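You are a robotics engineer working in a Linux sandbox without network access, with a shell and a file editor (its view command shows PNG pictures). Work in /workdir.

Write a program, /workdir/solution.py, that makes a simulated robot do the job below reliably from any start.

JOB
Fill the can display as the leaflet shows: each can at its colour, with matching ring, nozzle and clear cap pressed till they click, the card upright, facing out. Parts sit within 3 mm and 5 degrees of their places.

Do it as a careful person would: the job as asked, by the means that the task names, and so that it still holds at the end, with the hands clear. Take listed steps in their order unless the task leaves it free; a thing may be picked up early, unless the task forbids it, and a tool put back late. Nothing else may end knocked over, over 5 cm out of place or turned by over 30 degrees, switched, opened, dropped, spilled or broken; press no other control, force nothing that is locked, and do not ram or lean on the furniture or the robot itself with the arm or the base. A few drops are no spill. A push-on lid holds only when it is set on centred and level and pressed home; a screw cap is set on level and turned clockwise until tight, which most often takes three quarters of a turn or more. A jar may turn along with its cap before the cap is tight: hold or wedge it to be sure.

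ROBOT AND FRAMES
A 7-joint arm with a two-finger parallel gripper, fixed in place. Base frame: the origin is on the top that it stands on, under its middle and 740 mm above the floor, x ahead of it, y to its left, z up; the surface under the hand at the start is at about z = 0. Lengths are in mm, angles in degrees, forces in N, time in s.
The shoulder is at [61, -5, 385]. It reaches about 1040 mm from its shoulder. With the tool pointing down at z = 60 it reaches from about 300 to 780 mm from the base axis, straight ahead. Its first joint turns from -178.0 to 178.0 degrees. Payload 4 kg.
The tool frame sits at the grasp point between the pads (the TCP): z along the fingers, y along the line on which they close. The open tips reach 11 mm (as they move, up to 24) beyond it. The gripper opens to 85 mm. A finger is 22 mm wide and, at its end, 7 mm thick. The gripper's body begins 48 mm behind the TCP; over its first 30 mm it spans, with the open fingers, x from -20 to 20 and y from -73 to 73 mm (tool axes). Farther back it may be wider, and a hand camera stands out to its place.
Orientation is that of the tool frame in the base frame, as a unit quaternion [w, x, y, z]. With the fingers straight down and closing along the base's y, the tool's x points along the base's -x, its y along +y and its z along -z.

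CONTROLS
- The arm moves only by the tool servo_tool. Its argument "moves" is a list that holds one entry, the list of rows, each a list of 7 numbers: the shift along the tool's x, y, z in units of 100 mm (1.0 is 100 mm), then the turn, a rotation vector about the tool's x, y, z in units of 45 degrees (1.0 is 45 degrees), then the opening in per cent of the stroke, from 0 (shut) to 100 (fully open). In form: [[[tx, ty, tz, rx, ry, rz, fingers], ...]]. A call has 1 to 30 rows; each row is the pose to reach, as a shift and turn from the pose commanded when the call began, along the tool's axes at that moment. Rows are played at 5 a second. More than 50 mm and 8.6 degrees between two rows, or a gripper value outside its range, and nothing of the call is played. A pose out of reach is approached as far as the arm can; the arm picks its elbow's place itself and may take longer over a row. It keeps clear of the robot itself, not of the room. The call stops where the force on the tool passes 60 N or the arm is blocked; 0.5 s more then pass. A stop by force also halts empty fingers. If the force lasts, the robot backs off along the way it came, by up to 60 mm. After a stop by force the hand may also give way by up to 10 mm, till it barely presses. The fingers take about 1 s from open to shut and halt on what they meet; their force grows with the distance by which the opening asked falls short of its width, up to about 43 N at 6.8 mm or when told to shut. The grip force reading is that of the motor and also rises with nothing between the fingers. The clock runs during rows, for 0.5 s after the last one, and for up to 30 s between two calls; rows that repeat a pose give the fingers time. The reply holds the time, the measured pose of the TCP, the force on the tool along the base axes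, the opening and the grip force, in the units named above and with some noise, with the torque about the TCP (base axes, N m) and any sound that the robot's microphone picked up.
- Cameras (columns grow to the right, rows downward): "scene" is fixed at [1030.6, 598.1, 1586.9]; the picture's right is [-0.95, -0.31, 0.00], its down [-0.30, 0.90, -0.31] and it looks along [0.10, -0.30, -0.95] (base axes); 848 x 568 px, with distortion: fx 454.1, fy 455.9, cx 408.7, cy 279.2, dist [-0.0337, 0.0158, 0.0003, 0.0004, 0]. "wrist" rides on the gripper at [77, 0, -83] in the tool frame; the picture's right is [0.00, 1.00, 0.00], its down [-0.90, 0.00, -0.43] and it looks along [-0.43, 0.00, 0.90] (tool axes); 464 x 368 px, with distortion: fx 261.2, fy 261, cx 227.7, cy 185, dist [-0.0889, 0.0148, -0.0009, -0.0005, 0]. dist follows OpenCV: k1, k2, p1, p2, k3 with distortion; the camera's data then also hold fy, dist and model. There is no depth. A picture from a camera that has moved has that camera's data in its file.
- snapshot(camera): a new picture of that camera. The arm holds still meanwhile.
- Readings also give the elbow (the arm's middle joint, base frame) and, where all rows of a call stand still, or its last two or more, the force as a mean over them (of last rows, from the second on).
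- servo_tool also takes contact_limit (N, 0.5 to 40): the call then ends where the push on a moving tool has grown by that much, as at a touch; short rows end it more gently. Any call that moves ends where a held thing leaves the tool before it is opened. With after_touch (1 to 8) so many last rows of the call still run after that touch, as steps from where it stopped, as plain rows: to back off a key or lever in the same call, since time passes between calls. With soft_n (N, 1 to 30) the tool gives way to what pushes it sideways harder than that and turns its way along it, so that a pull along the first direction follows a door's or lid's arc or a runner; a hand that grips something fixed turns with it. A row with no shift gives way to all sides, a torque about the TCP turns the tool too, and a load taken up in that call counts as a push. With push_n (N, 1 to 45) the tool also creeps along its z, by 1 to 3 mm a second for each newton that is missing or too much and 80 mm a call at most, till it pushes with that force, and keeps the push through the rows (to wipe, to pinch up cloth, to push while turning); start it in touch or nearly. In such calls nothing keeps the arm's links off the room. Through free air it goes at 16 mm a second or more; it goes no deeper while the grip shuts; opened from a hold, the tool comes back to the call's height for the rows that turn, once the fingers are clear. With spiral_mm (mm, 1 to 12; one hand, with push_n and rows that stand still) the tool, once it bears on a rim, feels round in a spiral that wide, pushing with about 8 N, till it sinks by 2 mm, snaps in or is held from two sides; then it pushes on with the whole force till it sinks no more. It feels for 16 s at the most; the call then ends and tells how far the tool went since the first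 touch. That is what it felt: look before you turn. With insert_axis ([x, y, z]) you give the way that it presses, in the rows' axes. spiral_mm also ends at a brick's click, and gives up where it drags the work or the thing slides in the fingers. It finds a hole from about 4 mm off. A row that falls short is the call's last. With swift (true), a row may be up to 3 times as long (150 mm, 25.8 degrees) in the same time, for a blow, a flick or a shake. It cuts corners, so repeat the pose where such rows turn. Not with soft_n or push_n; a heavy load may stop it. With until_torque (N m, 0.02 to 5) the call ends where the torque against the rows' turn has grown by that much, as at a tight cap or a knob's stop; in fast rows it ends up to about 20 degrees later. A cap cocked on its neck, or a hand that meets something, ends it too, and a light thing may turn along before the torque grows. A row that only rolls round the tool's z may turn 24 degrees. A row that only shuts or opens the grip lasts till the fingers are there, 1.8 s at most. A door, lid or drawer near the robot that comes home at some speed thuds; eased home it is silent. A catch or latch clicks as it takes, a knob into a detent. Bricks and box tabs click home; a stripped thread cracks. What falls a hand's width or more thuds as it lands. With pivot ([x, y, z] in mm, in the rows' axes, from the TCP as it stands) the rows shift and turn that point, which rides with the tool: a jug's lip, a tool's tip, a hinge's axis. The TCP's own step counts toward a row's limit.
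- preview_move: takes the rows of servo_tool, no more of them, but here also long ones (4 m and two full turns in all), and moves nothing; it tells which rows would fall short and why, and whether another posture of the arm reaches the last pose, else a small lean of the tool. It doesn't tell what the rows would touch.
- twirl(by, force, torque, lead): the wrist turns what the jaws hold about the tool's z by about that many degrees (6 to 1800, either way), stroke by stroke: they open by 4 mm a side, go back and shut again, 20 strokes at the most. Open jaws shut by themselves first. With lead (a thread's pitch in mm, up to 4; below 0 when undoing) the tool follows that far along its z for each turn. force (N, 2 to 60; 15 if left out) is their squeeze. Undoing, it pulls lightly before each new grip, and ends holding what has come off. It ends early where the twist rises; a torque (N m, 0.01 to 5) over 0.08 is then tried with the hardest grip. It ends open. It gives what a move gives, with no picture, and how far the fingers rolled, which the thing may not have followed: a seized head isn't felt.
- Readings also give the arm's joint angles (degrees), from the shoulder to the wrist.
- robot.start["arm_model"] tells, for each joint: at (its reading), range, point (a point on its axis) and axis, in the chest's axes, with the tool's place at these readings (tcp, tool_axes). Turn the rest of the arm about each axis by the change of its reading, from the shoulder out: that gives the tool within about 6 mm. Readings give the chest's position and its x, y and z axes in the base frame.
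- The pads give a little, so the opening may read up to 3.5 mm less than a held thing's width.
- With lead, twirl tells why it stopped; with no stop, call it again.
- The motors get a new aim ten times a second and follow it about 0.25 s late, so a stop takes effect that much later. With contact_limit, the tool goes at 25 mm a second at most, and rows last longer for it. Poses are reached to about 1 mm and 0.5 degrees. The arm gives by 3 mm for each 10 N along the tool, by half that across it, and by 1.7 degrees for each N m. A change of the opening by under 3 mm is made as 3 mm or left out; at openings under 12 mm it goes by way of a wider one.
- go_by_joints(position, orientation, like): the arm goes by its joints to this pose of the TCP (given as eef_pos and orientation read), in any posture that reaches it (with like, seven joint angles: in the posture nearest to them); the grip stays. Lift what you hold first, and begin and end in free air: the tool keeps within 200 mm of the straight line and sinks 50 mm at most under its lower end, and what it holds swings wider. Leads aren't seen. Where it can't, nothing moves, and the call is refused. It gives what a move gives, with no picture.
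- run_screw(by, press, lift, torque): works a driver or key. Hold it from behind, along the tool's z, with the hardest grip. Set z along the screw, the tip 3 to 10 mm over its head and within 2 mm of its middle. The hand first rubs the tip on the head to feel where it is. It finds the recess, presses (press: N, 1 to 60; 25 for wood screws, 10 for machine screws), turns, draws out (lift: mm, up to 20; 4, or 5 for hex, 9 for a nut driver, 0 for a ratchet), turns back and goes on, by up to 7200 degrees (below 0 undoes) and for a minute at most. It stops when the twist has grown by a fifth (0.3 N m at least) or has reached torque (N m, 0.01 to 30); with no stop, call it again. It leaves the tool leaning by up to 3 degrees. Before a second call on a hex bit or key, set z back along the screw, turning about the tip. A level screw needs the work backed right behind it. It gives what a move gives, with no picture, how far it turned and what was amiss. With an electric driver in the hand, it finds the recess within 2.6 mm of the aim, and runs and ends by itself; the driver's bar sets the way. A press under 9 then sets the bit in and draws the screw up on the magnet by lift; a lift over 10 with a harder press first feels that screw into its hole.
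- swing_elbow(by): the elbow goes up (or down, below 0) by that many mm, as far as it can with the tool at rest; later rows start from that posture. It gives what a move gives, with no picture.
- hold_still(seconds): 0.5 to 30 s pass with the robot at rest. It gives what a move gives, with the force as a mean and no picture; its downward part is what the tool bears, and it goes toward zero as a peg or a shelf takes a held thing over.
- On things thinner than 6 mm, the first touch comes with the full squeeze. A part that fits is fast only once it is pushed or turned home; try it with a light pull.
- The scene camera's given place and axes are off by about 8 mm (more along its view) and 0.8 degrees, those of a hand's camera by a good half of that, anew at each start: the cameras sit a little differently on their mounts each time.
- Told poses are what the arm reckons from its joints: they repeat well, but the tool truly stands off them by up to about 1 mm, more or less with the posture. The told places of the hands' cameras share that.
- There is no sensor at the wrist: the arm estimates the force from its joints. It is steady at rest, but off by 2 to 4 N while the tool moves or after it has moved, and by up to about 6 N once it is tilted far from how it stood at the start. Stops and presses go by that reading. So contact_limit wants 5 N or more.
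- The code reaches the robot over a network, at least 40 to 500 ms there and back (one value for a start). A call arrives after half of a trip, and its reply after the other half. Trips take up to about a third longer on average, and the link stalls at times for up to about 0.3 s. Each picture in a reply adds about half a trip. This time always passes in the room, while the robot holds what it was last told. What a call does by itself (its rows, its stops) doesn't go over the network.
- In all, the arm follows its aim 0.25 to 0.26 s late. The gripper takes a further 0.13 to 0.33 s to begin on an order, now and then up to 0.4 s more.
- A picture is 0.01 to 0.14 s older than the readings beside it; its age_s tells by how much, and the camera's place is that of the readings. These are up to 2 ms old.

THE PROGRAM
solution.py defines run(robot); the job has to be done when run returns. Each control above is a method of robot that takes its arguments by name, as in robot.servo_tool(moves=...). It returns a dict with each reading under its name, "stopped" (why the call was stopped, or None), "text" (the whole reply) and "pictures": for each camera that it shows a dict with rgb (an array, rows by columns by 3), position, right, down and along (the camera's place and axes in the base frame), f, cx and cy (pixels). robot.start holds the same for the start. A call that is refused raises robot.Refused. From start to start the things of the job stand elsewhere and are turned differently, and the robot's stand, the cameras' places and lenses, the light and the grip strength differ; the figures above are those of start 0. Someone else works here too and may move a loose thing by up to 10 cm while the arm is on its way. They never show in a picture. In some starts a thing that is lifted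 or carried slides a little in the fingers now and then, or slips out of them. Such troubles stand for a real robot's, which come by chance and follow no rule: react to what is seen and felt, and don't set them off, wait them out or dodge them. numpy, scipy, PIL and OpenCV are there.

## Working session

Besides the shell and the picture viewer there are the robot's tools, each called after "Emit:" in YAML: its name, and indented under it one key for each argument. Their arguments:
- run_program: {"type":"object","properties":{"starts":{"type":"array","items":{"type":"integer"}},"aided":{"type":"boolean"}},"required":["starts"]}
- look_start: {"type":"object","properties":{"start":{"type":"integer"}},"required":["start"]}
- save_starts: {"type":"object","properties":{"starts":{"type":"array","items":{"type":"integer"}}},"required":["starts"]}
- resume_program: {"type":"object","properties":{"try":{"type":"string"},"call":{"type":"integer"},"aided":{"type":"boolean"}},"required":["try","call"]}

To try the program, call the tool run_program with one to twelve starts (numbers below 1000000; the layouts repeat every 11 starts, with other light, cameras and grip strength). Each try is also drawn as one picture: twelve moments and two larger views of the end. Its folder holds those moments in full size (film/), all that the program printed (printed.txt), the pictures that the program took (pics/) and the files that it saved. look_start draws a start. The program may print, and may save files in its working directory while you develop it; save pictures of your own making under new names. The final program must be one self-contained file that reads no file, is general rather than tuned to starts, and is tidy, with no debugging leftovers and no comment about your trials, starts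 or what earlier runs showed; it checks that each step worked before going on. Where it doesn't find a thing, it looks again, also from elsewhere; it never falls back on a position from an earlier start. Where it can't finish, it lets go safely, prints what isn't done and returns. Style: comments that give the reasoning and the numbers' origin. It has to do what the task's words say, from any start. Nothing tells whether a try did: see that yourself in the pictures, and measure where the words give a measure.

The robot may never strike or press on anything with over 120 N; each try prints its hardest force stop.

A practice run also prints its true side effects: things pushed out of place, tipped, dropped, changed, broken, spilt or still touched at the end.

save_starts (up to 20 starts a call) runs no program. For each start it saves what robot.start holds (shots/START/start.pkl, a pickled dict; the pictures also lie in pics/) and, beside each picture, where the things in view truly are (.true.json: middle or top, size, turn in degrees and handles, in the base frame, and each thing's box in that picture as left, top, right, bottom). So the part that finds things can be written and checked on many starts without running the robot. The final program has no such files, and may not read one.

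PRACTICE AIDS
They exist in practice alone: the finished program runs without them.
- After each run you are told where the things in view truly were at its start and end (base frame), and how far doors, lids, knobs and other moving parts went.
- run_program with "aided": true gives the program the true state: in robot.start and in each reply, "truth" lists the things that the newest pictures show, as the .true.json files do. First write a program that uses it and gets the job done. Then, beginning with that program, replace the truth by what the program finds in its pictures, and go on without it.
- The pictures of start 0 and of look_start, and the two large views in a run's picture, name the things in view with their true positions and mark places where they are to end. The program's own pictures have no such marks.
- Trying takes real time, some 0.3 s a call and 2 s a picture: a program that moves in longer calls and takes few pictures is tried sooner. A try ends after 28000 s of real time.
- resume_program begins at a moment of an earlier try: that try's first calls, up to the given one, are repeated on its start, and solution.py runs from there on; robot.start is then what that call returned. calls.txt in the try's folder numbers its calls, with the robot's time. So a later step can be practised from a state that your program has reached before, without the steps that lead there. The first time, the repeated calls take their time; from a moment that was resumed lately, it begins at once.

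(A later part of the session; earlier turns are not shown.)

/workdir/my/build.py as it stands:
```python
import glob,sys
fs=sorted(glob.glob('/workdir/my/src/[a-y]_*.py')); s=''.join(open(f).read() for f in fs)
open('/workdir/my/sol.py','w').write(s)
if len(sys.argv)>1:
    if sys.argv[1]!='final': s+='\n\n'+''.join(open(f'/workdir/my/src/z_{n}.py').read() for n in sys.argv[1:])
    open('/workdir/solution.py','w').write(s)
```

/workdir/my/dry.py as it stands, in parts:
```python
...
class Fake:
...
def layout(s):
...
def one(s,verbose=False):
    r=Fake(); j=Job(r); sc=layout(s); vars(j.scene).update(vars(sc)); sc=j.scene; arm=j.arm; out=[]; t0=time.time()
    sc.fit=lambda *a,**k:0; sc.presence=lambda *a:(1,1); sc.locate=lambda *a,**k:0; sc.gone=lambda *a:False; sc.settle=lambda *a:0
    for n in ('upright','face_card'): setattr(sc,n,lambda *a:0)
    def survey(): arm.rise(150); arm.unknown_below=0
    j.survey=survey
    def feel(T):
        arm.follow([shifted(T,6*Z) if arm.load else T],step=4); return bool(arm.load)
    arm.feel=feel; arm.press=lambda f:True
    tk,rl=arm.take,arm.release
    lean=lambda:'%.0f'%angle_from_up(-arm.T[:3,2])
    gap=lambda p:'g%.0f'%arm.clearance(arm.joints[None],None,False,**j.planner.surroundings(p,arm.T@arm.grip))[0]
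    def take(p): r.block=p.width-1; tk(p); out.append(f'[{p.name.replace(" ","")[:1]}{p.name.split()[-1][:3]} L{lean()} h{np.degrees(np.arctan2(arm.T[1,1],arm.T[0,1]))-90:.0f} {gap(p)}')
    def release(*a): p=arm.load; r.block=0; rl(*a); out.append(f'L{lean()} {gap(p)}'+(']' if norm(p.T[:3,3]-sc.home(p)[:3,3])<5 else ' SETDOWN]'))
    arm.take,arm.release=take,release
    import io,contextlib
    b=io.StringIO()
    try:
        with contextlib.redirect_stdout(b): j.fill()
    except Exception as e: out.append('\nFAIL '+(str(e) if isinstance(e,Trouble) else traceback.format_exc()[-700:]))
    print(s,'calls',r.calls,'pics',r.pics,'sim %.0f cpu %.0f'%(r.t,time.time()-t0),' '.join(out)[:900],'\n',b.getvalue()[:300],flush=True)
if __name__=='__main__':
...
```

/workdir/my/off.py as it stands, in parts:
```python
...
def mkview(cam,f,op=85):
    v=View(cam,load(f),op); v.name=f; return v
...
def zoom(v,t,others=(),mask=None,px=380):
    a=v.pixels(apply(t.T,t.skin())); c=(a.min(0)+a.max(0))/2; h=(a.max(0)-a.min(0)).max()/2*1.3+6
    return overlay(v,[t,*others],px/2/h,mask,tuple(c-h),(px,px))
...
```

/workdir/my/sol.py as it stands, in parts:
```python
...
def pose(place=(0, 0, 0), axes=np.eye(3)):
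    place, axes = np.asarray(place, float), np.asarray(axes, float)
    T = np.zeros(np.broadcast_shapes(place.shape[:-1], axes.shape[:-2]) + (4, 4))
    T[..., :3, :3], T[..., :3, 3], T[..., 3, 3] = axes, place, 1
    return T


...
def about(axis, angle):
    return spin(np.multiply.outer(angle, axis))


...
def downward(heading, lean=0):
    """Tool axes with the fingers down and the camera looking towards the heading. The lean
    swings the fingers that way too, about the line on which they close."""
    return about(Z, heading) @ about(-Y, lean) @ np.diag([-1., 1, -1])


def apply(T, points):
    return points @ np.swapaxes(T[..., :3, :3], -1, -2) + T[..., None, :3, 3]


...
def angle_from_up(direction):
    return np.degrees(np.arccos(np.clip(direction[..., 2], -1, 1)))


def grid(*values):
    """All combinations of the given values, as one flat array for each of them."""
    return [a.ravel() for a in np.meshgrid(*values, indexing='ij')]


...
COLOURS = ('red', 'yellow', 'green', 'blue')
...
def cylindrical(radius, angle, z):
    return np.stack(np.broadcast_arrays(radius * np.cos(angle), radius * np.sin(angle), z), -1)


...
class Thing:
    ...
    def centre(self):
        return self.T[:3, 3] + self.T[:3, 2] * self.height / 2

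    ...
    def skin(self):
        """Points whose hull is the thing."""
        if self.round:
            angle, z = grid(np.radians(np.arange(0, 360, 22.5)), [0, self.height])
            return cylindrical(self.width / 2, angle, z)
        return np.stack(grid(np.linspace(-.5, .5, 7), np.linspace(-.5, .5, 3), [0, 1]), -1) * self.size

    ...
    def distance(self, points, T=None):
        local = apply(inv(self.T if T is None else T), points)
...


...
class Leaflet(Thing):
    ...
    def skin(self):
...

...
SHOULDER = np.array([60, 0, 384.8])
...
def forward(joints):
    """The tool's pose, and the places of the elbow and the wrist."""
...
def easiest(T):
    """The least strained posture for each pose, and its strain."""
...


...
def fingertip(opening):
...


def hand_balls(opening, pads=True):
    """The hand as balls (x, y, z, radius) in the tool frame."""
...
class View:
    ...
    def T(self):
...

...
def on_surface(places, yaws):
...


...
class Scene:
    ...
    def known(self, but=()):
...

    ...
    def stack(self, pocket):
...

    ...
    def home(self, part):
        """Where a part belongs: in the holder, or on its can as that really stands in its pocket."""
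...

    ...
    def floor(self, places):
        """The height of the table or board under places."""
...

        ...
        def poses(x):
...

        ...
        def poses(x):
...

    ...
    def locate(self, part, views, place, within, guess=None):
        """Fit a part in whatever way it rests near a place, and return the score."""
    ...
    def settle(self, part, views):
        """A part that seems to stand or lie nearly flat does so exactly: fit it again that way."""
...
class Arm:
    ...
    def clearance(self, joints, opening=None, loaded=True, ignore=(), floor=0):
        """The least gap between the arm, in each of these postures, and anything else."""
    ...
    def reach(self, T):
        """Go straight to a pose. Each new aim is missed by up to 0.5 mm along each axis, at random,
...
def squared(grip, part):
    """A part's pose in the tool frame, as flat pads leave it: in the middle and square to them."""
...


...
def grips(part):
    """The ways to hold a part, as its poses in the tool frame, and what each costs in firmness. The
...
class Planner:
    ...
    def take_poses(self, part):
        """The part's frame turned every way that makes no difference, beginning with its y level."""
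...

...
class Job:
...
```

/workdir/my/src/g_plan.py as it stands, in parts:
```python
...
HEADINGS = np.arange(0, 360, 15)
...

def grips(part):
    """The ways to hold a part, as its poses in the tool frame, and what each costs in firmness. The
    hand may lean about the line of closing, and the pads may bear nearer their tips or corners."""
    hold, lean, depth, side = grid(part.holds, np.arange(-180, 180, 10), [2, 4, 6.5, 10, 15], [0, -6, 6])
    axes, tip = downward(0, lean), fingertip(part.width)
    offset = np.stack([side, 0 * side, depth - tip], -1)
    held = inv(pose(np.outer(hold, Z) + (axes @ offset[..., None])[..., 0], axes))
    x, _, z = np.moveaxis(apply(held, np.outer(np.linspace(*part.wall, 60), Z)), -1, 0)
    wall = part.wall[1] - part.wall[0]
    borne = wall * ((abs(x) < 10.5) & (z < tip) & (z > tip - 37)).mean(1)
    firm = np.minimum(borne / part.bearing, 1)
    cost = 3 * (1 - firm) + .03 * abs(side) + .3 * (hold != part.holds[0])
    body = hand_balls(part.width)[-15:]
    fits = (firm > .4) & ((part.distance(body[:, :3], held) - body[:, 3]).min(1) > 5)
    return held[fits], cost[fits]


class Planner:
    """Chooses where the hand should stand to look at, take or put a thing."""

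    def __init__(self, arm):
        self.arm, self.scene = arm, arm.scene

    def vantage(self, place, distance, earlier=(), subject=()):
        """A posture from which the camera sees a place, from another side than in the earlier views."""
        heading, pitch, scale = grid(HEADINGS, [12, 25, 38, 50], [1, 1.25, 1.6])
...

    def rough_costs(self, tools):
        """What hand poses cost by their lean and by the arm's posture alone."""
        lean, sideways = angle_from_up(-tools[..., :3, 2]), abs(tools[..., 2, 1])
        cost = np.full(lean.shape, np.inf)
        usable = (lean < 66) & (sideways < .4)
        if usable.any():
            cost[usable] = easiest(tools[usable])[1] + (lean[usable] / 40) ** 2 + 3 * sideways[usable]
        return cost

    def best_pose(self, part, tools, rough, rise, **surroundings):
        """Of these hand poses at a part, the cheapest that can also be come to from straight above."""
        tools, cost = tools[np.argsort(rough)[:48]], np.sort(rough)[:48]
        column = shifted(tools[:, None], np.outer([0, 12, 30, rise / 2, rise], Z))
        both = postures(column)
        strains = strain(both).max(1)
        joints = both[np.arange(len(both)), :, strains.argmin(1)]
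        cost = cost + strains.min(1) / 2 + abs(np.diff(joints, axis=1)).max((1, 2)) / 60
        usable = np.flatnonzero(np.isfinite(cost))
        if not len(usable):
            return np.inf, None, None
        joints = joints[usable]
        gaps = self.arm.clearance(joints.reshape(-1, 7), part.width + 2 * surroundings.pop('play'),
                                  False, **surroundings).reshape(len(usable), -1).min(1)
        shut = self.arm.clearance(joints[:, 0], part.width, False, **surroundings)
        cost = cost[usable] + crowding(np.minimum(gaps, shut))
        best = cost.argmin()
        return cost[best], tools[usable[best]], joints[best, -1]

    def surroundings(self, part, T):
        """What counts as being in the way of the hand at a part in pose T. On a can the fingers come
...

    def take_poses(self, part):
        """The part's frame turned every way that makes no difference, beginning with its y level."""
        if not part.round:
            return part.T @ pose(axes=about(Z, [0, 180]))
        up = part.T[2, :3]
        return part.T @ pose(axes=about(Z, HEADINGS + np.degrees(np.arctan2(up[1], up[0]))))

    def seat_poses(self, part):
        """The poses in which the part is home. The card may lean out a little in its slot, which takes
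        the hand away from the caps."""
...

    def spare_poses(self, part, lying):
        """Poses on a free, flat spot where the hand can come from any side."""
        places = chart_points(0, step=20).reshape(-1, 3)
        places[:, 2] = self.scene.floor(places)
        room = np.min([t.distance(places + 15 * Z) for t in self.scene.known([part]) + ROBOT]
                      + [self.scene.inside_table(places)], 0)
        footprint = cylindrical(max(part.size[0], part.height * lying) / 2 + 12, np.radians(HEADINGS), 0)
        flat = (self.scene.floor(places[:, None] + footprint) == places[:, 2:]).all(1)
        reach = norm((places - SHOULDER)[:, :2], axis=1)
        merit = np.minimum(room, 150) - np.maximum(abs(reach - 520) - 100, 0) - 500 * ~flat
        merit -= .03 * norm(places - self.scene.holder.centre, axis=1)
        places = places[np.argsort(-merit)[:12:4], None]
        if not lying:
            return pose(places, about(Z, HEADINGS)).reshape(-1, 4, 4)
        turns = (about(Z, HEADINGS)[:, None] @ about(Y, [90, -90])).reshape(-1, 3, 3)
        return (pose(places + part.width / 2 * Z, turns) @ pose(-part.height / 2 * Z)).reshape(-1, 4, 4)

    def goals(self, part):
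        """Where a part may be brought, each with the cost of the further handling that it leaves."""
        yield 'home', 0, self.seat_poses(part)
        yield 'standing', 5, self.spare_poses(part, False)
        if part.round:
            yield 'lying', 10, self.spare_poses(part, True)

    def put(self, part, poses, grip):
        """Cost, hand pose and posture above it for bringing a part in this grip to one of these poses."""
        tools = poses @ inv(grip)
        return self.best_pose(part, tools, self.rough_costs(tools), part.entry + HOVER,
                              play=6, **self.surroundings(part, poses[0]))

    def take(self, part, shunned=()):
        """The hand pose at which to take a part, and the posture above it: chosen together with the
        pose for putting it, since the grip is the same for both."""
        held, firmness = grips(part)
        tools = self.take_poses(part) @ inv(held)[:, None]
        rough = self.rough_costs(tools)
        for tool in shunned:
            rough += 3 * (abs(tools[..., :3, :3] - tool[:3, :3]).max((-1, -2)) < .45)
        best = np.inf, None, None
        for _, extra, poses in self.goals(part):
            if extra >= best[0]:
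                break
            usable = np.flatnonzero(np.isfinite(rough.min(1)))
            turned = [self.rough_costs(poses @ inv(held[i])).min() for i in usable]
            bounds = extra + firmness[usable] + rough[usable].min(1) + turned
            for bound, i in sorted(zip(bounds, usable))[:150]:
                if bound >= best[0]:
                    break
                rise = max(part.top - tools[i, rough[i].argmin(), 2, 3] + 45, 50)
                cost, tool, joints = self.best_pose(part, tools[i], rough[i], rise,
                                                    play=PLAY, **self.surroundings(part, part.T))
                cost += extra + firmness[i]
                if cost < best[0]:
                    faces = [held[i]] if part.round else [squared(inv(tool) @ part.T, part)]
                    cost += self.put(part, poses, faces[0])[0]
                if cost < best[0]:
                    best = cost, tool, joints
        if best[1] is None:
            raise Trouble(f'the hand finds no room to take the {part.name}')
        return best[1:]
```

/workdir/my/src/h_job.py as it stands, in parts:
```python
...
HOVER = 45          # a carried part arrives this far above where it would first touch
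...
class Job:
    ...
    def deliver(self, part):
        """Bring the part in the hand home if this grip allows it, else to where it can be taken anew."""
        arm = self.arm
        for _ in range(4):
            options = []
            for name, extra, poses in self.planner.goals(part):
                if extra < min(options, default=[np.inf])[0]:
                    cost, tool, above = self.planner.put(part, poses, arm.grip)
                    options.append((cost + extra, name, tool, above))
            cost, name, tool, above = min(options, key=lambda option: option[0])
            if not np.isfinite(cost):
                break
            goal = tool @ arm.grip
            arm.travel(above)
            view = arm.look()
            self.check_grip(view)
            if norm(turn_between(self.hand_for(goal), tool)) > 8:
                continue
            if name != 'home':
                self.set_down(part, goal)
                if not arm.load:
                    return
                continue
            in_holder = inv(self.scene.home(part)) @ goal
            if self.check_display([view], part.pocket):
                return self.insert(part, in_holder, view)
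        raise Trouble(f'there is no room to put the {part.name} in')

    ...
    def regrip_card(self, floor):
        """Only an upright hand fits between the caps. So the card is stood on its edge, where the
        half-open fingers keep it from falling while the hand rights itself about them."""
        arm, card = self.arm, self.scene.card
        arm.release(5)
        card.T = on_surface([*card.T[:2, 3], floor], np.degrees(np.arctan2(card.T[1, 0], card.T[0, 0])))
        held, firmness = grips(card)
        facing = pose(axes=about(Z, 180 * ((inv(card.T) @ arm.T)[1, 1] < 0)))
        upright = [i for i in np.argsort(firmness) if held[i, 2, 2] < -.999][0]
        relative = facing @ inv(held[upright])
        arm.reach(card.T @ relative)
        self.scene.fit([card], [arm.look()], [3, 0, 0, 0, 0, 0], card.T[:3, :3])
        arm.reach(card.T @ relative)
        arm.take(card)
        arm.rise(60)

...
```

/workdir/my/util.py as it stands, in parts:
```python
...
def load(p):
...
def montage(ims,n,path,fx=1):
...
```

```bash
cd /workdir/my; python - <<'EOF'
p='src/h_job.py'; s=open(p).read()
a=s.index("        held, firmness = grips(card)"); b=s.index("        arm.reach(card.T @ relative)")
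s=s[:a]+'''        facing = pose(axes=about(Z, 180 * ((inv(card.T) @ arm.T)[1, 1] < 0)))
        relative = facing @ pose((card.height + fingertip(card.width) - card.bearing + 2) * Z, downward(0))
'''+s[b:]
open(p,'w').write(s)
EOF
python dry.py 1 2 3 4 5 6 7 8 9 10
```

```text
2 calls 322 pics 121 sim 710 cpu 7 [gcan L0 h-195 g27 L0 g49] [bcan L10 h-180 g62 L10 g37] [rcan L10 h-195 g82 L10 g48] [ycan L20 h-195 g48 L20 g21] [yrin L17 h-237 g17 L0 g18] [brin L0 h-165 g15 L0 g18] [rrin L0 h-225 g15 L0 g18] [grin L0 h-150 g15 L0 g18] [nnoz L10 h-161 g16 L10 g17] [nnoz L0 h-145 g16 L0 g17] [nnoz L0 h-156 g16 L0 g17] [nnoz L0 h-151 g16 L0 g17] [ccap L30 h-120 g25 L30 g27] [ccap L19 h-59 g18 L10 g28] [ccap L0 h-135 g22 L0 g29] [ccap L0 h-135 g27 L0 g29] [ccar L40 h-49 g49 L40 g26 SETDOWN] [ccar L0 h-120 g69 L3 g5] 
 
1 calls 329 pics 121 sim 741 cpu 7 [gcan L50 h-225 g22 L40 g21] [bcan L10 h-180 g58 L10 g20] [rcan L10 h-195 g53 L10 g47] [ycan L20 h-195 g37 L20 g30] [yrin L10 h-165 g13 L10 g18] [brin L0 h-180 g15 L0 g18] [rrin L0 h-180 g15 L0 g18] [grin L0 h-150 g15 L0 g18] [nnoz L10 h-146 g16 L10 g17] [nnoz L0 h-153 g16 L0 g17] [nnoz L0 h-152 g16 L0 g17] [nnoz L0 h-143 g16 L0 g17] [ccap L20 h-150 g25 L20 g25] [ccap L10 h-120 g24 L10 g21] [ccap L0 h-135 g27 L0 g20] [ccap L0 h-135 g27 L0 g20] [ccar L40 h-225 g48 L40 g52 SETDOWN] [ccar L0 h-165 g59 L3 g5] 
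    servo out of reach [328.1 399.5  73.6] [  66.1   48.7    0.   114.6 -103.8  -15.9   55. ] 41.595553675216564
   servo out of reach [329.  399.7  76.5] [  66.1   48.7    0.   114.6 -103.8  -15.9   55. ] 69.81530811377044
   servo out of reach [330.  400.   79.4] [  66.1   48.7    0.   114.6 -103.8
3 calls 310 pics 119 sim 666 cpu 7 [gcan L0 h-180 g21 L0 g49] [bcan L0 h-180 g73 L0 g30] [rcan L0 h-195 g55 L0 g49] [ycan L0 h-180 g44 L0 g30] [yrin L10 h-135 g13 L10 g18] [brin L0 h-135 g15 L0 g18] [rrin L0 h-135 g15 L0 g18] [grin L0 h-135 g15 L0 g18] [nnoz L10 h-115 g16 L10 g17] [nnoz L10 h-126 g16 L10 g17] [nnoz L0 h-198 g14 L0 g17] [nnoz L0 h-128 g16 L0 g17] [ccap L20 h-165 g4 L20 g25] [ccap L0 h-105 g19 L0 g27] [ccap L0 h-120 g27 L0 g27] [ccap L0 h-120 g27 L0 g27] [ccar L0 h-227 g67 L3 g4] 
 
4 calls 326 pics 121 sim 707 cpu 7 [gcan L0 h-195 g43 L0 g49] [bcan L0 h-180 g38 L0 g21] [rcan L10 h-195 g59 L10 g48] [ycan L10 h-195 g52 L10 g25] [yrin L10 h-150 g13 L10 g18] [brin L0 h-180 g15 L0 g18] [rrin L0 h-120 g15 L0 g18] [grin L0 h-150 g15 L0 g18] [nnoz L10 h-119 g16 L10 g17] [nnoz L10 h-144 g16 L10 g17] [nnoz L0 h-131 g16 L0 g17] [nnoz L0 h-177 g16 L0 g17] [ccap L19 h-147 g23 L10 g23] [ccap L10 h-105 g21 L10 g21] [ccap L0 h-120 g27 L0 g20] [ccap L0 h-120 g20 L0 g20] [ccar L20 h-46 g56 L20 g52 SETDOWN] [ccar L0 h-135 g69 L3 g5] 
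 
6 calls 309 pics 119 sim 685 cpu 6 [rcan L30 h-195 g33 L30 g18] [gcan L20 h-150 g29 L20 g47] [ycan L10 h-180 g72 L10 g25] [bcan L10 h-150 g77 L10 g25] [yrin L0 h-105 g15 L0 g18] [brin L0 h-120 g15 L0 g18] [rrin L0 h-120 g15 L0 g18] [grin L9 h-122 g12 L0 g18] [nnoz L0 h-105 g16 L0 g17] [nnoz L0 h-105 g16 L0 g17] [nnoz L0 h-120 g16 L0 g17] [nnoz L0 h-120 g16 L0 g17] [ccap L0 h-90 g27 L0 g29] [ccap L10 h-135 g22 L10 g27] [ccap L20 h15 g25 L20 g24] [ccap L20 h30 g23 L20 g24] [ccar L0 h-98 g67 L3 g4] 
 
5 calls 259 pics 91 sim 578 cpu 6 [gcan L0 h-180 g29 L0 g49] [bcan L10 h-195 g76 L10 g37] [rcan L20 h-60 g80 L20 g42] [ycan L30 h-195 g85 L30 g16] [yrin L10 h-165 g13 L10 g18] [brin L0 h-195 g15 L0 g18] [rrin L0 h-150 g15 L0 g18] [grin L13 h-192 g19 L0 g18] [nnoz L20 h-124 g8 L20 g8 SETDOWN] [nnoz L0 h-150 g11 L0 g15 SETDOWN] [nnoz L0 h-225 g11 L0 g15 SETDOWN] [nnoz L0 h-225 g11 L0 g15 SETDOWN] [nnoz L0 h-225 g11 L0 g15 SETDOWN] [nnoz L0 h-225 g11 L0 g15 SETDOWN] [nnoz L0 h-225 g11 L0 g15 SETDOWN] 
FAIL the nozzle could not be fitted 
 
7 calls 326 pics 119 sim 742 cpu 6 [gcan L20 h-150 g60 L20 g47] [rcan L35 h-269 g20 L60 g42] [ycan L10 h-195 g63 L10 g25] [bcan L10 h-165 g36 L10 g39] [yrin L0 h-105 g15 L0 g18] [brin L0 h-135 g15 L0 g18] [rrin L0 h-120 g15 L0 g18] [grin L0 h-120 g15 L0 g18] [nnoz L0 h-105 g16 L0 g17] [nnoz L0 h-105 g16 L0 g17] [nnoz L0 h-120 g16 L0 g17] [nnoz L10 h-120 g16 L10 g17] [ccap L0 h-75 g24 L0 g29] [ccap L0 h-105 g27 L0 g27] [ccap L20 h-105 g25 L20 g24] [ccap L20 h-120 g25 L20 g20] [ccar L0 h-93 g67 L3 g4] 
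 
8 calls 326 pics 121 sim 722 cpu 6 [gcan L0 h-180 g31 L0 g49] [bcan L0 h-180 g53 L0 g21] [rcan L20 h-195 g49 L20 g47] [ycan L20 h-195 g63 L20 g21] [yrin L20 h-226 g16 L0 g18] [brin L0 h-165 g15 L0 g18] [rrin L0 h-150 g15 L0 g18] [grin L14 h-191 g19 L0 g18] [nnoz L10 h-151 g16 L10 g17] [nnoz L0 h-146 g16 L0 g17] [nnoz L0 h-97 g16 L0 g17] [nnoz L0 h-140 g16 L0 g17] [ccap L20 h-150 g25 L20 g25] [ccap L10 h-120 g18 L10 g21] [ccap L0 h-135 g27 L0 g20] [ccap L1 h-183 g22 L10 g21] [ccar L20 h-216 g64 L20 g60 SETDOWN] [ccar L0 h-60 g69 L3 g5] 
 
10 calls 305 pics 119 sim 668 cpu 7 [rcan L10 h90 g27 L10 g48] [gcan L10 h-225 g33 L10 g48] [ycan L10 h-255 g77 L10 g25] [bcan L10 h-225 g82 L10 g25] [yrin L0 h-165 g15 L0 g18] [brin L0 h-165 g15 L0 g18] [rrin L0 h-180 g15 L0 g18] [grin L20 h-142 g15 L0 g18] [nnoz L0 h-118 g16 L0 g17] [nnoz L0 h-87 g16 L0 g17] [nnoz L0 h-174 g16 L0 g17] [nnoz L0 h-184 g16 L0 g17] [ccap L10 h-120 g20 L10 g28] [ccap L0 h-165 g26 L0 g20] [ccap L10 h-165 g26 L10 g28] [ccap L10 h-165 g25 L10 g19] [ccar L0 h47 g67 L3 g4] 
 
9 calls 556 pics 177 sim 1094 cpu 9 [gcan L0 h-195 g54 L0 g49] [bcan L0 h-180 g56 L0 g30] [ycan L20 h-195 g44 L20 g29] [rcan L30 h-227 g20 L30 g19 SETDOWN] [rcan L30 h-105 g23 L60 g14] [yrin L10 h-165 g17 L10 g18] [brin L7 h-119 g16 L0 g18] [rrin L0 h-135 g15 L0 g18] [grin L1 h-137 g16 L10 g18] [nnoz L10 h-132 g18 L10 g18] [nnoz L0 h-135 g16 L0 g17] [nnoz L0 h-130 g16 L0 g17] [nnoz L0 h-81 g16 L0 g17] [ccap L19 h-128 g26 L10 g28] [ccap L10 h-105 g24 L10 g28] [ccap L13 h-51 g23 L0 g29] [ccap L0 h-120 g27 L0 g27] [ccar L20 h-45 g56 L20 g52 SETDOWN] [ccar L0 h-135 g69 L0 g65 SETDOWN] [ccar L0 h-135 g69 L0 g65 SETDOWN] [ccar L0 h-135 g69 L0 g65 SETDOWN] [ccar L0 h-135 g69 L0 g65 SETDOWN] [ccar L0 h-135 g69 L0 g65 SETDOWN] [ccar L0 h-135 g69 L0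 g65 SETDOWN] [ccar L0 h-135 g69 L0 g65 SETDOWN] [ccar L0 h-135 g69 L0 g65 SETDOWN] [ccar L0 h-135 g69 L0 g65 SETDOWN] [ccar L0 h-135 g69 L0 g65 SETDOWN] [ccar L0 h-135 g69 L0 g65 SETDOWN 
 there is no room to put the card in; trying again
there is no room to put the card in; trying again
there is no room to put the card in; trying again
there is no room to put the card in; trying again
there is no room to put the card in; trying again
there is no room to put the card in; trying again
```

```bash
cd /workdir/my; python - <<'EOF'
p='src/g_plan.py'; s=open(p).read()
a=s.index("def grips(part):"); b=s.index("class Planner:")
s=s[:a]+'''def firmness(part, grip):
    """How much of the part's wall the pads (22 by 37 mm) bear on, as a share of what is needed."""
    x, _, z = np.moveaxis(apply(grip, np.outer(np.linspace(*part.wall, 60), Z)), -1, 0)
    tip = fingertip(part.width)
    borne = (part.wall[1] - part.wall[0]) * ((abs(x) < 10.5) & (z < tip) & (z > tip - 37)).mean(-1)
    return np.minimum(borne / part.bearing, 1)


def grips(part):
    """The ways to hold a part, as its poses in the tool frame, and what each costs. The hand may
    lean about the line of closing, and the pads may bear nearer their tips or corners."""
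    hold, lean, depth, side = grid(part.holds, np.arange(-180, 180, 10), [-1, .5, 2, 4, 6.5, 10, 15], [0, -3, 3, -6, 6])
    axes = downward(0, lean)
    offset = np.stack([side, 0 * side, depth - fingertip(part.width)], -1)
    held = inv(pose(np.outer(hold, Z) + (axes @ offset[..., None])[..., 0], axes))
    firm, body = firmness(part, held), hand_balls(part.width)[-15:]
    fits = (firm > .35) & ((part.distance(body[:, :3], held) - body[:, 3]).min(1) > 5)
    return held[fits], (3 * (1 - firm) + .03 * abs(side) + .3 * (hold != part.holds[0]))[fits]


def upright_grip(card, grip):
    """The card held by the middle of its upper edge, facing the same way as in this grip."""
    tool = pose((card.height + fingertip(card.width) - 10) * Z, downward(180 * (grip[1, 1] < 0)))
    return inv(tool)


'''+s[b:]
s=s.replace('''        if not lying:
            return pose(places, about(Z, HEADINGS)).reshape(-1, 4, 4)
''','''        if not part.round:
            # In the arm's own plane, the hand rights itself by the wrist's bend alone.
            x, y, _ = np.moveaxis(places - SHOULDER, -1, 0)
            return on_surface(places, np.degrees(np.arctan2(y, x)) + [0, 180]).reshape(-1, 4, 4)
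        if not lying:
            return on_surface(places, HEADINGS).reshape(-1, 4, 4)
''')
a=s.index("    def goals(self, part):"); b=s.index("    def take(self, part, shunned=()):")
s=s[:a]+'''    def goals(self, part):
        """Where a part may be brought, each with the cost of the further handling that it leaves."""
        yield 'home', 0, self.seat_poses(part)
        yield 'standing', 4, self.spare_poses(part, False)
        if part.round:
            yield 'lying', 12, self.spare_poses(part, True)

    def put(self, part, goal, poses, grip):
        """Cost, hand pose and posture above it for bringing a part in this grip to one of a goal's poses."""
        tools = poses @ inv(grip)
        cost, tool, above = self.best_pose(part, tools, self.rough_costs(tools), part.entry + HOVER,
                                           play=6, **self.surroundings(part, poses[0]))
        if goal == 'home' and part.snaps:
            cost += 15 * max(.85 - firmness(part, grip), 0)         # a push would twist it out of a scant grip
        if goal != 'home' and not part.round and np.isfinite(cost):
            cost += self.put(part, 'home', self.seat_poses(part), upright_grip(part, grip))[0]
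        return cost, tool, above

'''+s[b:]
s=s.replace("held, firmness = grips(part)","held, weakness = grips(part)").replace("firmness[usable]","weakness[usable]").replace("firmness[i]","weakness[i]")
s=s.replace("for _, extra, poses in self.goals(part):","for goal, extra, poses in self.goals(part):")
s=s.replace('''                    faces = [held[i]] if part.round else [squared(inv(tool) @ part.T, part)]
                    cost += self.put(part, poses, faces[0])[0]
''','''                    cost += self.put(part, goal, poses, squared(inv(tool) @ part.T, part))[0]
''')
s=s.replace('''        if not part.round:
            return part.T @ pose(axes=about(Z, [0, 180]))
        up = part.T[2, :3]''','''        if not part.round:
            return part.T[None]
        up = part.T[2, :3]''')
s=s.replace('''    firm, body = firmness(part, held), hand_balls(part.width)[-15:]
    fits = (firm > .35) & ((part.distance(body[:, :3], held) - body[:, 3]).min(1) > 5)
    return held[fits], (3 * (1 - firm) + .03 * abs(side) + .3 * (hold != part.holds[0]))[fits]
''','''    firm, body = firmness(part, held), hand_balls(part.width)[-15:]
    fits = (firm > .35) & ((part.distance(body[:, :3], held) - body[:, 3]).min(1) > 5)
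    held, cost = held[fits], (3 * (1 - firm) + .03 * abs(side) + .3 * (hold != part.holds[0]))[fits]
    if part.round:
        return held, cost
    return np.vstack([held, held @ pose(axes=about(Z, 180))]), np.tile(cost, 2)
''')
s=s.replace("squared(inv(tool) @ part.T, part))[0]","held[i])[0]")
open(p,'w').write(s)
p='src/h_job.py'; s=open(p).read()
a=s.index("        facing = pose(axes=about(Z, 180 * ((inv(card.T)"); b=s.index("        arm.reach(card.T @ relative)")
s=s[:a]+'''        relative = inv(upright_grip(card, arm.grip))
'''+s[b:]
s=s.replace("self.planner.put(part, poses, arm.grip)","self.planner.put(part, name, poses, arm.grip)")
open(p,'w').write(s)
p='dry.py'; s=open(p).read()
s=s.replace("    sc.fit=lambda","    sc.scorer=lambda *a:lambda P,mm:np.ones(len(P)); sc.fit=lambda")
s=s.replace("' '.join(out)[:900]","' '.join(o for a,b in zip(out[::2],out[1::2]+['']) for o in (a,b) if verbose or 'SETD' in b or 'FAIL' in a or 'car' in a or max(int(x.split('L')[1].split()[0]) for x in (a,b))>25 or min(int(x.split(' g')[-1].split()[0].strip(']')) for x in (a,b))<12)[:900]")
open(p,'w').write(s)
EOF
python dry.py 0 1 2 3 4 5 6 7 8 9 10; ls ../runs/009_start5/pics
```

```text
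0 calls 301 pics 119 sim 645 cpu 10 [ccar L0 h-97 g67 L3 g4] 
 
1 calls 330 pics 121 sim 735 cpu 11 [gcan L50 h-225 g22 L40 g21] [ccar L40 h-45 g13 L40 g56 SETDOWN] [ccar L0 h-146 g69 L3 g5] 
 
2 calls 323 pics 121 sim 720 cpu 11 [ycan L30 h-45 g47 L30 g19] [ccap L30 h-120 g25 L30 g27] [ccar L40 h-49 g52 L40 g29 SETDOWN] [ccar L0 h-150 g69 L3 g5] 
 
3 calls 310 pics 119 sim 666 cpu 10 [ccap L20 h-165 g4 L20 g25] [ccar L0 h-227 g67 L3 g4] 
 
5 calls 259 pics 91 sim 578 cpu 10 [ycan L30 h-195 g85 L30 g16] [nnoz L20 h-124 g10 L20 g2 SETDOWN] [nnoz L0 h-150 g17 L0 g17 SETDOWN] [nnoz L0 h-225 g17 L0 g17 SETDOWN] [nnoz L0 h-225 g17 L0 g17 SETDOWN] [nnoz L0 h-225 g17 L0 g17 SETDOWN] [nnoz L0 h-225 g17 L0 g17 SETDOWN] [nnoz L0 h-225 g17 L0 g17 SETDOWN] 
FAIL the nozzle could not be fitted  
 
4 calls 326 pics 121 sim 706 cpu 11 [ccar L20 h-46 g56 L20 g52 SETDOWN] [ccar L0 h-131 g69 L3 g5] 
 
6 calls 309 pics 119 sim 688 cpu 9 [rcan L30 h-195 g33 L30 g18] [ccar L0 h82 g67 L3 g4] 
 
7 calls 326 pics 119 sim 742 cpu 10 [rcan L35 h-269 g17 L60 g45] [ccar L0 h-93 g67 L3 g4] 
 
8 calls 325 pics 121 sim 728 cpu 10 [ccar L20 h-36 g60 L20 g60 SETDOWN] [ccar L0 h-146 g69 L3 g5] 
 
9 calls 348 pics 126 sim 779 cpu 13 [rcan L30 h-227 g22 L30 g20 SETDOWN] [rcan L30 h-105 g23 L60 g14] [ccar L20 h-225 g56 L20 g52 SETDOWN] [ccar L0 h-138 g69 L3 g5] 
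 
10 calls 305 pics 119 sim 668 cpu 10 [ccar L0 h47 g67 L3 g4] 
 
000_scene.json
000_scene.png
000_wrist.json
000_wrist.png
008_scene.json
008_scene.png
009_wrist.json
009_wrist.png
013_scene.json
013_scene.png
014_wrist.json
014_wrist.png
017_scene.json
017_scene.png
018_wrist.json
018_wrist.png
021_scene.json
021_scene.png
022_wrist.json
022_wrist.png
026_scene.json
026_scene.png
027_wrist.json
027_wrist.png
```

```bash
cd /workdir/my; python - <<'EOF'
p='src/g_plan.py'; s=open(p).read()
a=s.index("    def rough_costs("); b=s.index("    def best_pose(")
s=s[:a]+'''    def rough_costs(self, part, T, tools):
        """What hand poses at a part in pose T cost by their lean and by the arm's posture alone. The
        fingertips' corners must stay above the part's lowest point."""
        lean, sideways = angle_from_up(-tools[..., :3, 2]), abs(tools[..., 2, 1])
        corners = tools[..., 2, 3] + fingertip(part.width) * tools[..., 2, 2] - 10 * abs(tools[..., 2, 0])
        cost = np.full(lean.shape, np.inf)
        usable = (lean < 66) & (sideways < .4) & (corners > apply(T, part.skin())[:, 2].min())
        if usable.any():
            cost[usable] = easiest(tools[usable])[1] + (lean[usable] / 40) ** 2 + 3 * sideways[usable]
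        return cost

'''+s[b:]
s=s.replace("self.rough_costs(tools), part.entry","self.rough_costs(part, poses[0], tools), part.entry")
s=s.replace("rough = self.rough_costs(tools)","rough = self.rough_costs(part, part.T, tools)")
s=s.replace('''            turned = [self.rough_costs(poses @ inv(held[i])).min() for i in usable]
''','''            turned = [self.rough_costs(part, poses[0], poses @ inv(held[i])).min() for i in usable]
''')
open(p,'w').write(s)
EOF
python dry.py 5 9; cat > t11.py <<'EOF'
from off import *
import pickle
sc=pickle.load(open('lay5.pkl','rb')); p=[p for p in sc.parts if p.name=='nozzle' and p.centre[2]<10][0]
vs=[mkview(sc.camera,f) for f in sorted(glob.glob('/workdir/runs/009_start5/pics/*wrist.png'))][1:]
sc.locate(p,vs,p.centre,8,p.T); sc.settle(p,vs); print(p.T,p.centre)
montage([zoom(v,p,px=280) for v in vs],5,'a.png'); print([norm(v.T[:3,3]-p.centre).round() for v in vs])
EOF
python t11.py
```

```text
5 calls 259 pics 91 sim 578 cpu 7 [ycan L30 h-195 g85 L30 g16] [nnoz L20 h-124 g10 L20 g2 SETDOWN] [nnoz L0 h-150 g17 L0 g17 SETDOWN] [nnoz L0 h-225 g17 L0 g17 SETDOWN] [nnoz L0 h-225 g17 L0 g17 SETDOWN] [nnoz L0 h-225 g17 L0 g17 SETDOWN] [nnoz L0 h-225 g17 L0 g17 SETDOWN] [nnoz L0 h-225 g17 L0 g17 SETDOWN] 
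FAIL the nozzle could not be fitted  
 
9 calls 348 pics 126 sim 779 cpu 12 [rcan L30 h-227 g22 L30 g20 SETDOWN] [rcan L30 h-105 g23 L60 g14] [ccar L20 h-225 g56 L20 g52 SETDOWN] [ccar L0 h-138 g69 L3 g5] 
 
[[  1.   -0.    0.  314.8]
 [  0.    1.    0.  127.2]
 [ -0.   -0.    1.   -0. ]
 [  0.    0.    0.    1. ]] [314.8 127.2   8. ]
[np.float64(908.0), np.float64(796.0), np.float64(796.0), np.float64(797.0), np.float64(804.0)]
```

View /workdir/my/a.png

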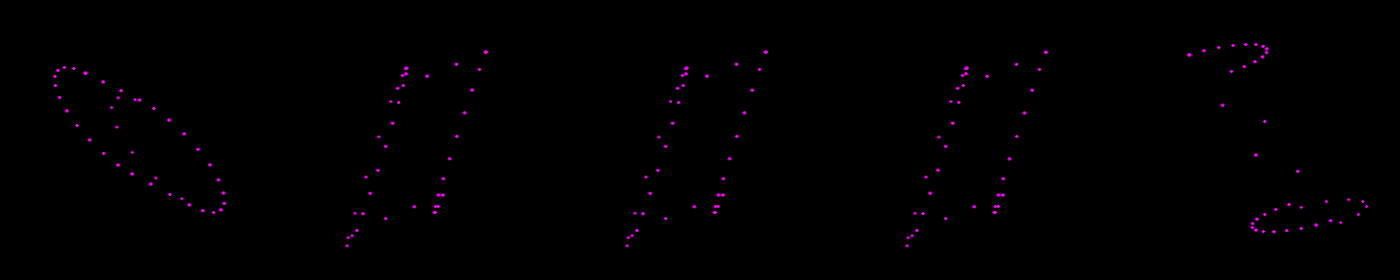

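```bash
cd /workdir/my; cat > t10.py <<'EOF'
from dry import *
r=Fake(); j=Job(r); sc=layout(5); vars(j.scene).update(vars(sc)); sc=j.scene; arm=j.arm; arm.unknown_below=0; P=j.planner
for i,p in enumerate(sc.parts[:8]):
    p.pocket=COLOURS[i%4]; p.T=sc.home(p); p.seated=True
p=[p for p in sc.parts if p.name=='nozzle' and p.centre[2]<10][0]; p.pocket='red'; print(p.T)
for T in (p.T,P.spare_poses(p,True)[0],P.spare_poses(p,True)[12],P.spare_poses(p,True)[24]):
    p.T=T; print(T[:3,2:].T)
    held,w=grips(p); tools=P.take_poses(p)@inv(held)[:,None]; rough=P.rough_costs(p,p.T,tools); st=P.spare_poses(p,False)
    t=np.array([P.rough_costs(p,st[0],st@inv(h)).min() for h in held]); b=rough.min(1)+t+w
    print(len(held),np.isfinite(rough.min(1)).sum(),np.isfinite(t).sum(),np.isfinite(b).sum())
    for i in np.argsort(b)[:5]:
        if np.isfinite(b[i]): print(held[i][[0,2],3],angle_from_up(-held[i][:3,2]).round(),'w%.1f r%.1f t%.1f'%(w[i],rough[i].min(),t[i]),P.best_pose(p,tools[i],rough[i],50,play=8,**P.surroundings(p,p.T))[0],P.put(p,'standing',st,held[i])[0])
EOF
python t10.py
```

```text
[[ -0.    0.8   0.6 318.4]
 [  0.   -0.6   0.8 128.6]
 [  1.    0.    0.    7.4]
 [  0.    0.    0.    1. ]]
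[[  0.6   0.8   0. ]
 [318.4 128.6   7.4]]
1212 272 227 32
[-1.5 30.3] 30.0 w0.9 r2.3 t0.6 inf 1.3804688787706838
[-6.9 29.8] 50.0 w1.2 r1.0 t1.6 inf 2.019189950491259
[-2.8 30.9] 40.0 w1.3 r1.6 t1.0 inf 2.0928381156953786
[-7.8 28.5] 60.0 w1.1 r0.6 t2.3 inf 4.247120094905804
[-10.8  28.5] 60.0 w1.2 r0.6 t2.3 inf 2.450907637723126
[[  1.    0.    0. ]
 [582.  220.    7.4]]
1212 286 227 10
[-7.8 28.5] 60.0 w1.1 r1.5 t2.3 inf 4.247120094905804
[-10.8  28.5] 60.0 w1.2 r1.5 t2.3 inf 2.450907637723126
[-7.8 30. ] 60.0 w1.8 r1.5 t2.3 inf 3.1332232126011776
[-10.8  30. ] 60.0 w1.9 r1.6 t2.3 inf 2.442182137968246
[-13.8  30. ] 60.0 w2.0 r1.7 t2.3 inf 2.4069849284977005
[[  0.    1.    0. ]
 [590.  212.    7.4]]
1212 334 227 24
[-6.9 29.8] 50.0 w1.2 r1.1 t1.6 inf 2.019189950491259
[-7.8 28.5] 60.0 w1.1 r0.7 t2.3 inf 4.247120094905804
[-10.8  28.5] 60.0 w1.2 r0.7 t2.3 inf 2.450907637723126
[ 6.9 29.8] 50.0 w1.2 r1.4 t1.7 inf 2.168937419321266
[-6.9 31.3] 50.0 w1.8 r1.1 t1.6 inf 1.783167131511658
[[ -1.    0.    0. ]
 [598.  220.    7.4]]
1212 284 227 32
[ 1.5 30.3] 30.0 w0.9 r2.3 t0.6 inf 1.1576716296876868
[ 6.9 29.8] 50.0 w1.2 r1.1 t1.7 inf 2.168937419321266
[ 2.8 30.9] 40.0 w1.3 r1.6 t1.1 inf 2.267894430864161
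[ 7.8 28.5] 60.0 w1.1 r0.7 t2.4 inf inf
[-7.8 28.5] 60.0 w1.1 r0.8 t2.3 inf 4.247120094905804
```

```bash
cd /workdir/my; cat >> t10.py <<'EOF'
i=np.argsort(b)[1]; T=tools[i][rough[i].argmin()]; q=easiest(T)[0]; print(T,q,arm.clearance(q[None],p.width,False,**P.surroundings(p,p.T)))
B=hand_balls(p.width); C=apply(forward(q)[0],B[:,:3]); print(np.sort(C[:,2]-B[:,3])[:4],[(t.name,(t.distance(C)-B[:,3]).min().round()) for t in sc.known([p])+sc.boards if (t.distance(C)-B[:,3]).min()<30])
print(sc.floor(p.centre[None]))
EOF
python t10.py | tail -8
```

```text
[ 7.8 28.5] 60.0 w1.1 r0.7 t2.4 inf inf
[-7.8 28.5] 60.0 w1.1 r0.8 t2.3 inf 4.247120094905804
[[  0.8  -0.    0.6 573.6]
 [ -0.   -1.    0.  220. ]
 [  0.6  -0.   -0.8  25.8]
 [  0.    0.    0.    1. ]] [ 35.   62.8   0.  115.4 -36.2 -38.6   1.6] [11.]
[1.4 1.4 6.2 6.2] [('board', np.float64(3.0))]
[0.]
```

```bash
cd /workdir/my; python - <<'EOF'
p='src/g_plan.py'; s=open(p).read()
s=s.replace("footprint = cylindrical(max(part.size[0], part.height * lying) / 2 + 12, np.radians(HEADINGS), 0)","footprint = cylindrical(max(part.size[0], part.height * lying) / 2 + 45, np.radians(HEADINGS), 0)")
open(p,'w').write(s)
EOF
python dry.py 5 9 1 2 4 8; cd ..; python my/build.py debug
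```

```text
5 calls 258 pics 91 sim 578 cpu 7 [ycan L30 h-195 g85 L30 g16] [nnoz L20 h-124 g10 L20 g2 SETDOWN] [nnoz L0 h-165 g17 L0 g17 SETDOWN] [nnoz L0 h-225 g17 L0 g17 SETDOWN] [nnoz L0 h-225 g17 L0 g17 SETDOWN] [nnoz L0 h-225 g17 L0 g17 SETDOWN] [nnoz L0 h-225 g17 L0 g17 SETDOWN] [nnoz L0 h-225 g17 L0 g17 SETDOWN] 
FAIL the nozzle could not be fitted  
 
9 calls 361 pics 131 sim 809 cpu 15 [rcan L20 h-227 g30 L20 g28 SETDOWN] [rcan L0 h-30 g28 L0 g31 SETDOWN] [rcan L30 h-105 g22 L60 g9] [ccar L20 h-225 g56 L20 g52 SETDOWN] [ccar L0 h-104 g69 L3 g5] 
 
1 calls 330 pics 121 sim 735 cpu 9 [gcan L50 h-225 g22 L40 g21] [ccar L40 h-45 g13 L40 g56 SETDOWN] [ccar L0 h-119 g69 L3 g5] 
 
2 calls 323 pics 121 sim 721 cpu 9 [ycan L30 h-45 g47 L30 g19] [ccap L30 h-120 g25 L30 g27] [ccar L40 h-49 g48 L40 g58 SETDOWN] [ccar L0 h-119 g69 L3 g5] 
 
4 calls 326 pics 121 sim 707 cpu 10 [ccar L20 h-46 g56 L20 g52 SETDOWN] [ccar L0 h-112 g69 L3 g5] 
 
8 calls 326 pics 121 sim 730 cpu 10 [ccar L20 h-36 g60 L20 g60 SETDOWN] [ccar L0 h-120 g69 L3 g5] 
 
```

```bash
cd /workdir/my; python t10.py | tail -22; sed -n '/def take(self, part, shunned/,$p' src/g_plan.py
```

```text
[[   0.     1.     0. ]
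 [ 490.  -468.     7.4]]
1212 284 227 32
[ 1.5 30.3] 30.0 w0.9 r2.4 t0.7 inf 1.220904527554933
[-6.9 29.8] 50.0 w1.2 r1.2 t1.6 inf 1.972565962758386
[-2.8 30.9] 40.0 w1.3 r1.8 t1.0 inf 2.097914678138984
[ 6.9 29.8] 50.0 w1.2 r1.2 t1.7 inf 2.1745806364228923
[-1.5 30.3] 30.0 w0.9 r2.4 t0.8 inf 1.41389778168798
[[  -1.     0.     0. ]
 [ 498.  -460.     7.4]]
1212 284 227 32
[-6.9 29.8] 50.0 w1.2 r1.2 t1.6 1.9723637796089366 1.972565962758386
[ 1.5 30.3] 30.0 w0.9 r2.4 t0.7 inf 1.220904527554933
[-2.8 30.9] 40.0 w1.3 r1.8 t1.0 inf 2.097914678138984
[-1.5 30.3] 30.0 w0.9 r2.4 t0.8 inf 1.41389778168798
[ 6.9 29.8] 50.0 w1.2 r1.2 t1.7 2.004287896331358 2.1745806364228923
[[   0.5   -0.     0.9  471. ]
 [  -0.    -1.     0.  -460. ]
 [   0.9   -0.    -0.5   21.2]
 [   0.     0.     0.     1. ]] [-72.7  76.6   0.   90.1  80.7 -56.9 -15.2] [-38.6]
[0.8 0.8 4.7 4.7] []
[0.]
    def take(self, part, shunned=()):
        """The hand pose at which to take a part, and the posture above it: chosen together with the
        pose for putting it, since the grip is the same for both."""
        held, weakness = grips(part)
        tools = self.take_poses(part) @ inv(held)[:, None]
        rough = self.rough_costs(part, part.T, tools)
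        for tool in shunned:
            rough += 3 * (abs(tools[..., :3, :3] - tool[:3, :3]).max((-1, -2)) < .45)
        best = np.inf, None, None
        for goal, extra, poses in self.goals(part):
            if extra >= best[0]:
                break
            usable = np.flatnonzero(np.isfinite(rough.min(1)))
            turned = [self.rough_costs(part, poses[0], poses @ inv(held[i])).min() for i in usable]
            bounds = extra + weakness[usable] + rough[usable].min(1) + turned
            for bound, i in sorted(zip(bounds, usable))[:150]:
                if bound >= best[0]:
                    break
                rise = max(part.top - tools[i, rough[i].argmin(), 2, 3] + 45, 50)
                cost, tool, joints = self.best_pose(part, tools[i], rough[i], rise,
                                                    play=PLAY, **self.surroundings(part, part.T))
                cost += extra + weakness[i]
                if cost < best[0]:
                    cost += self.put(part, goal, poses, held[i])[0]
                if cost < best[0]:
                    best = cost, tool, joints
        if best[1] is None:
            raise Trouble(f'the hand finds no room to take the {part.name}')
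        return best[1:]
```

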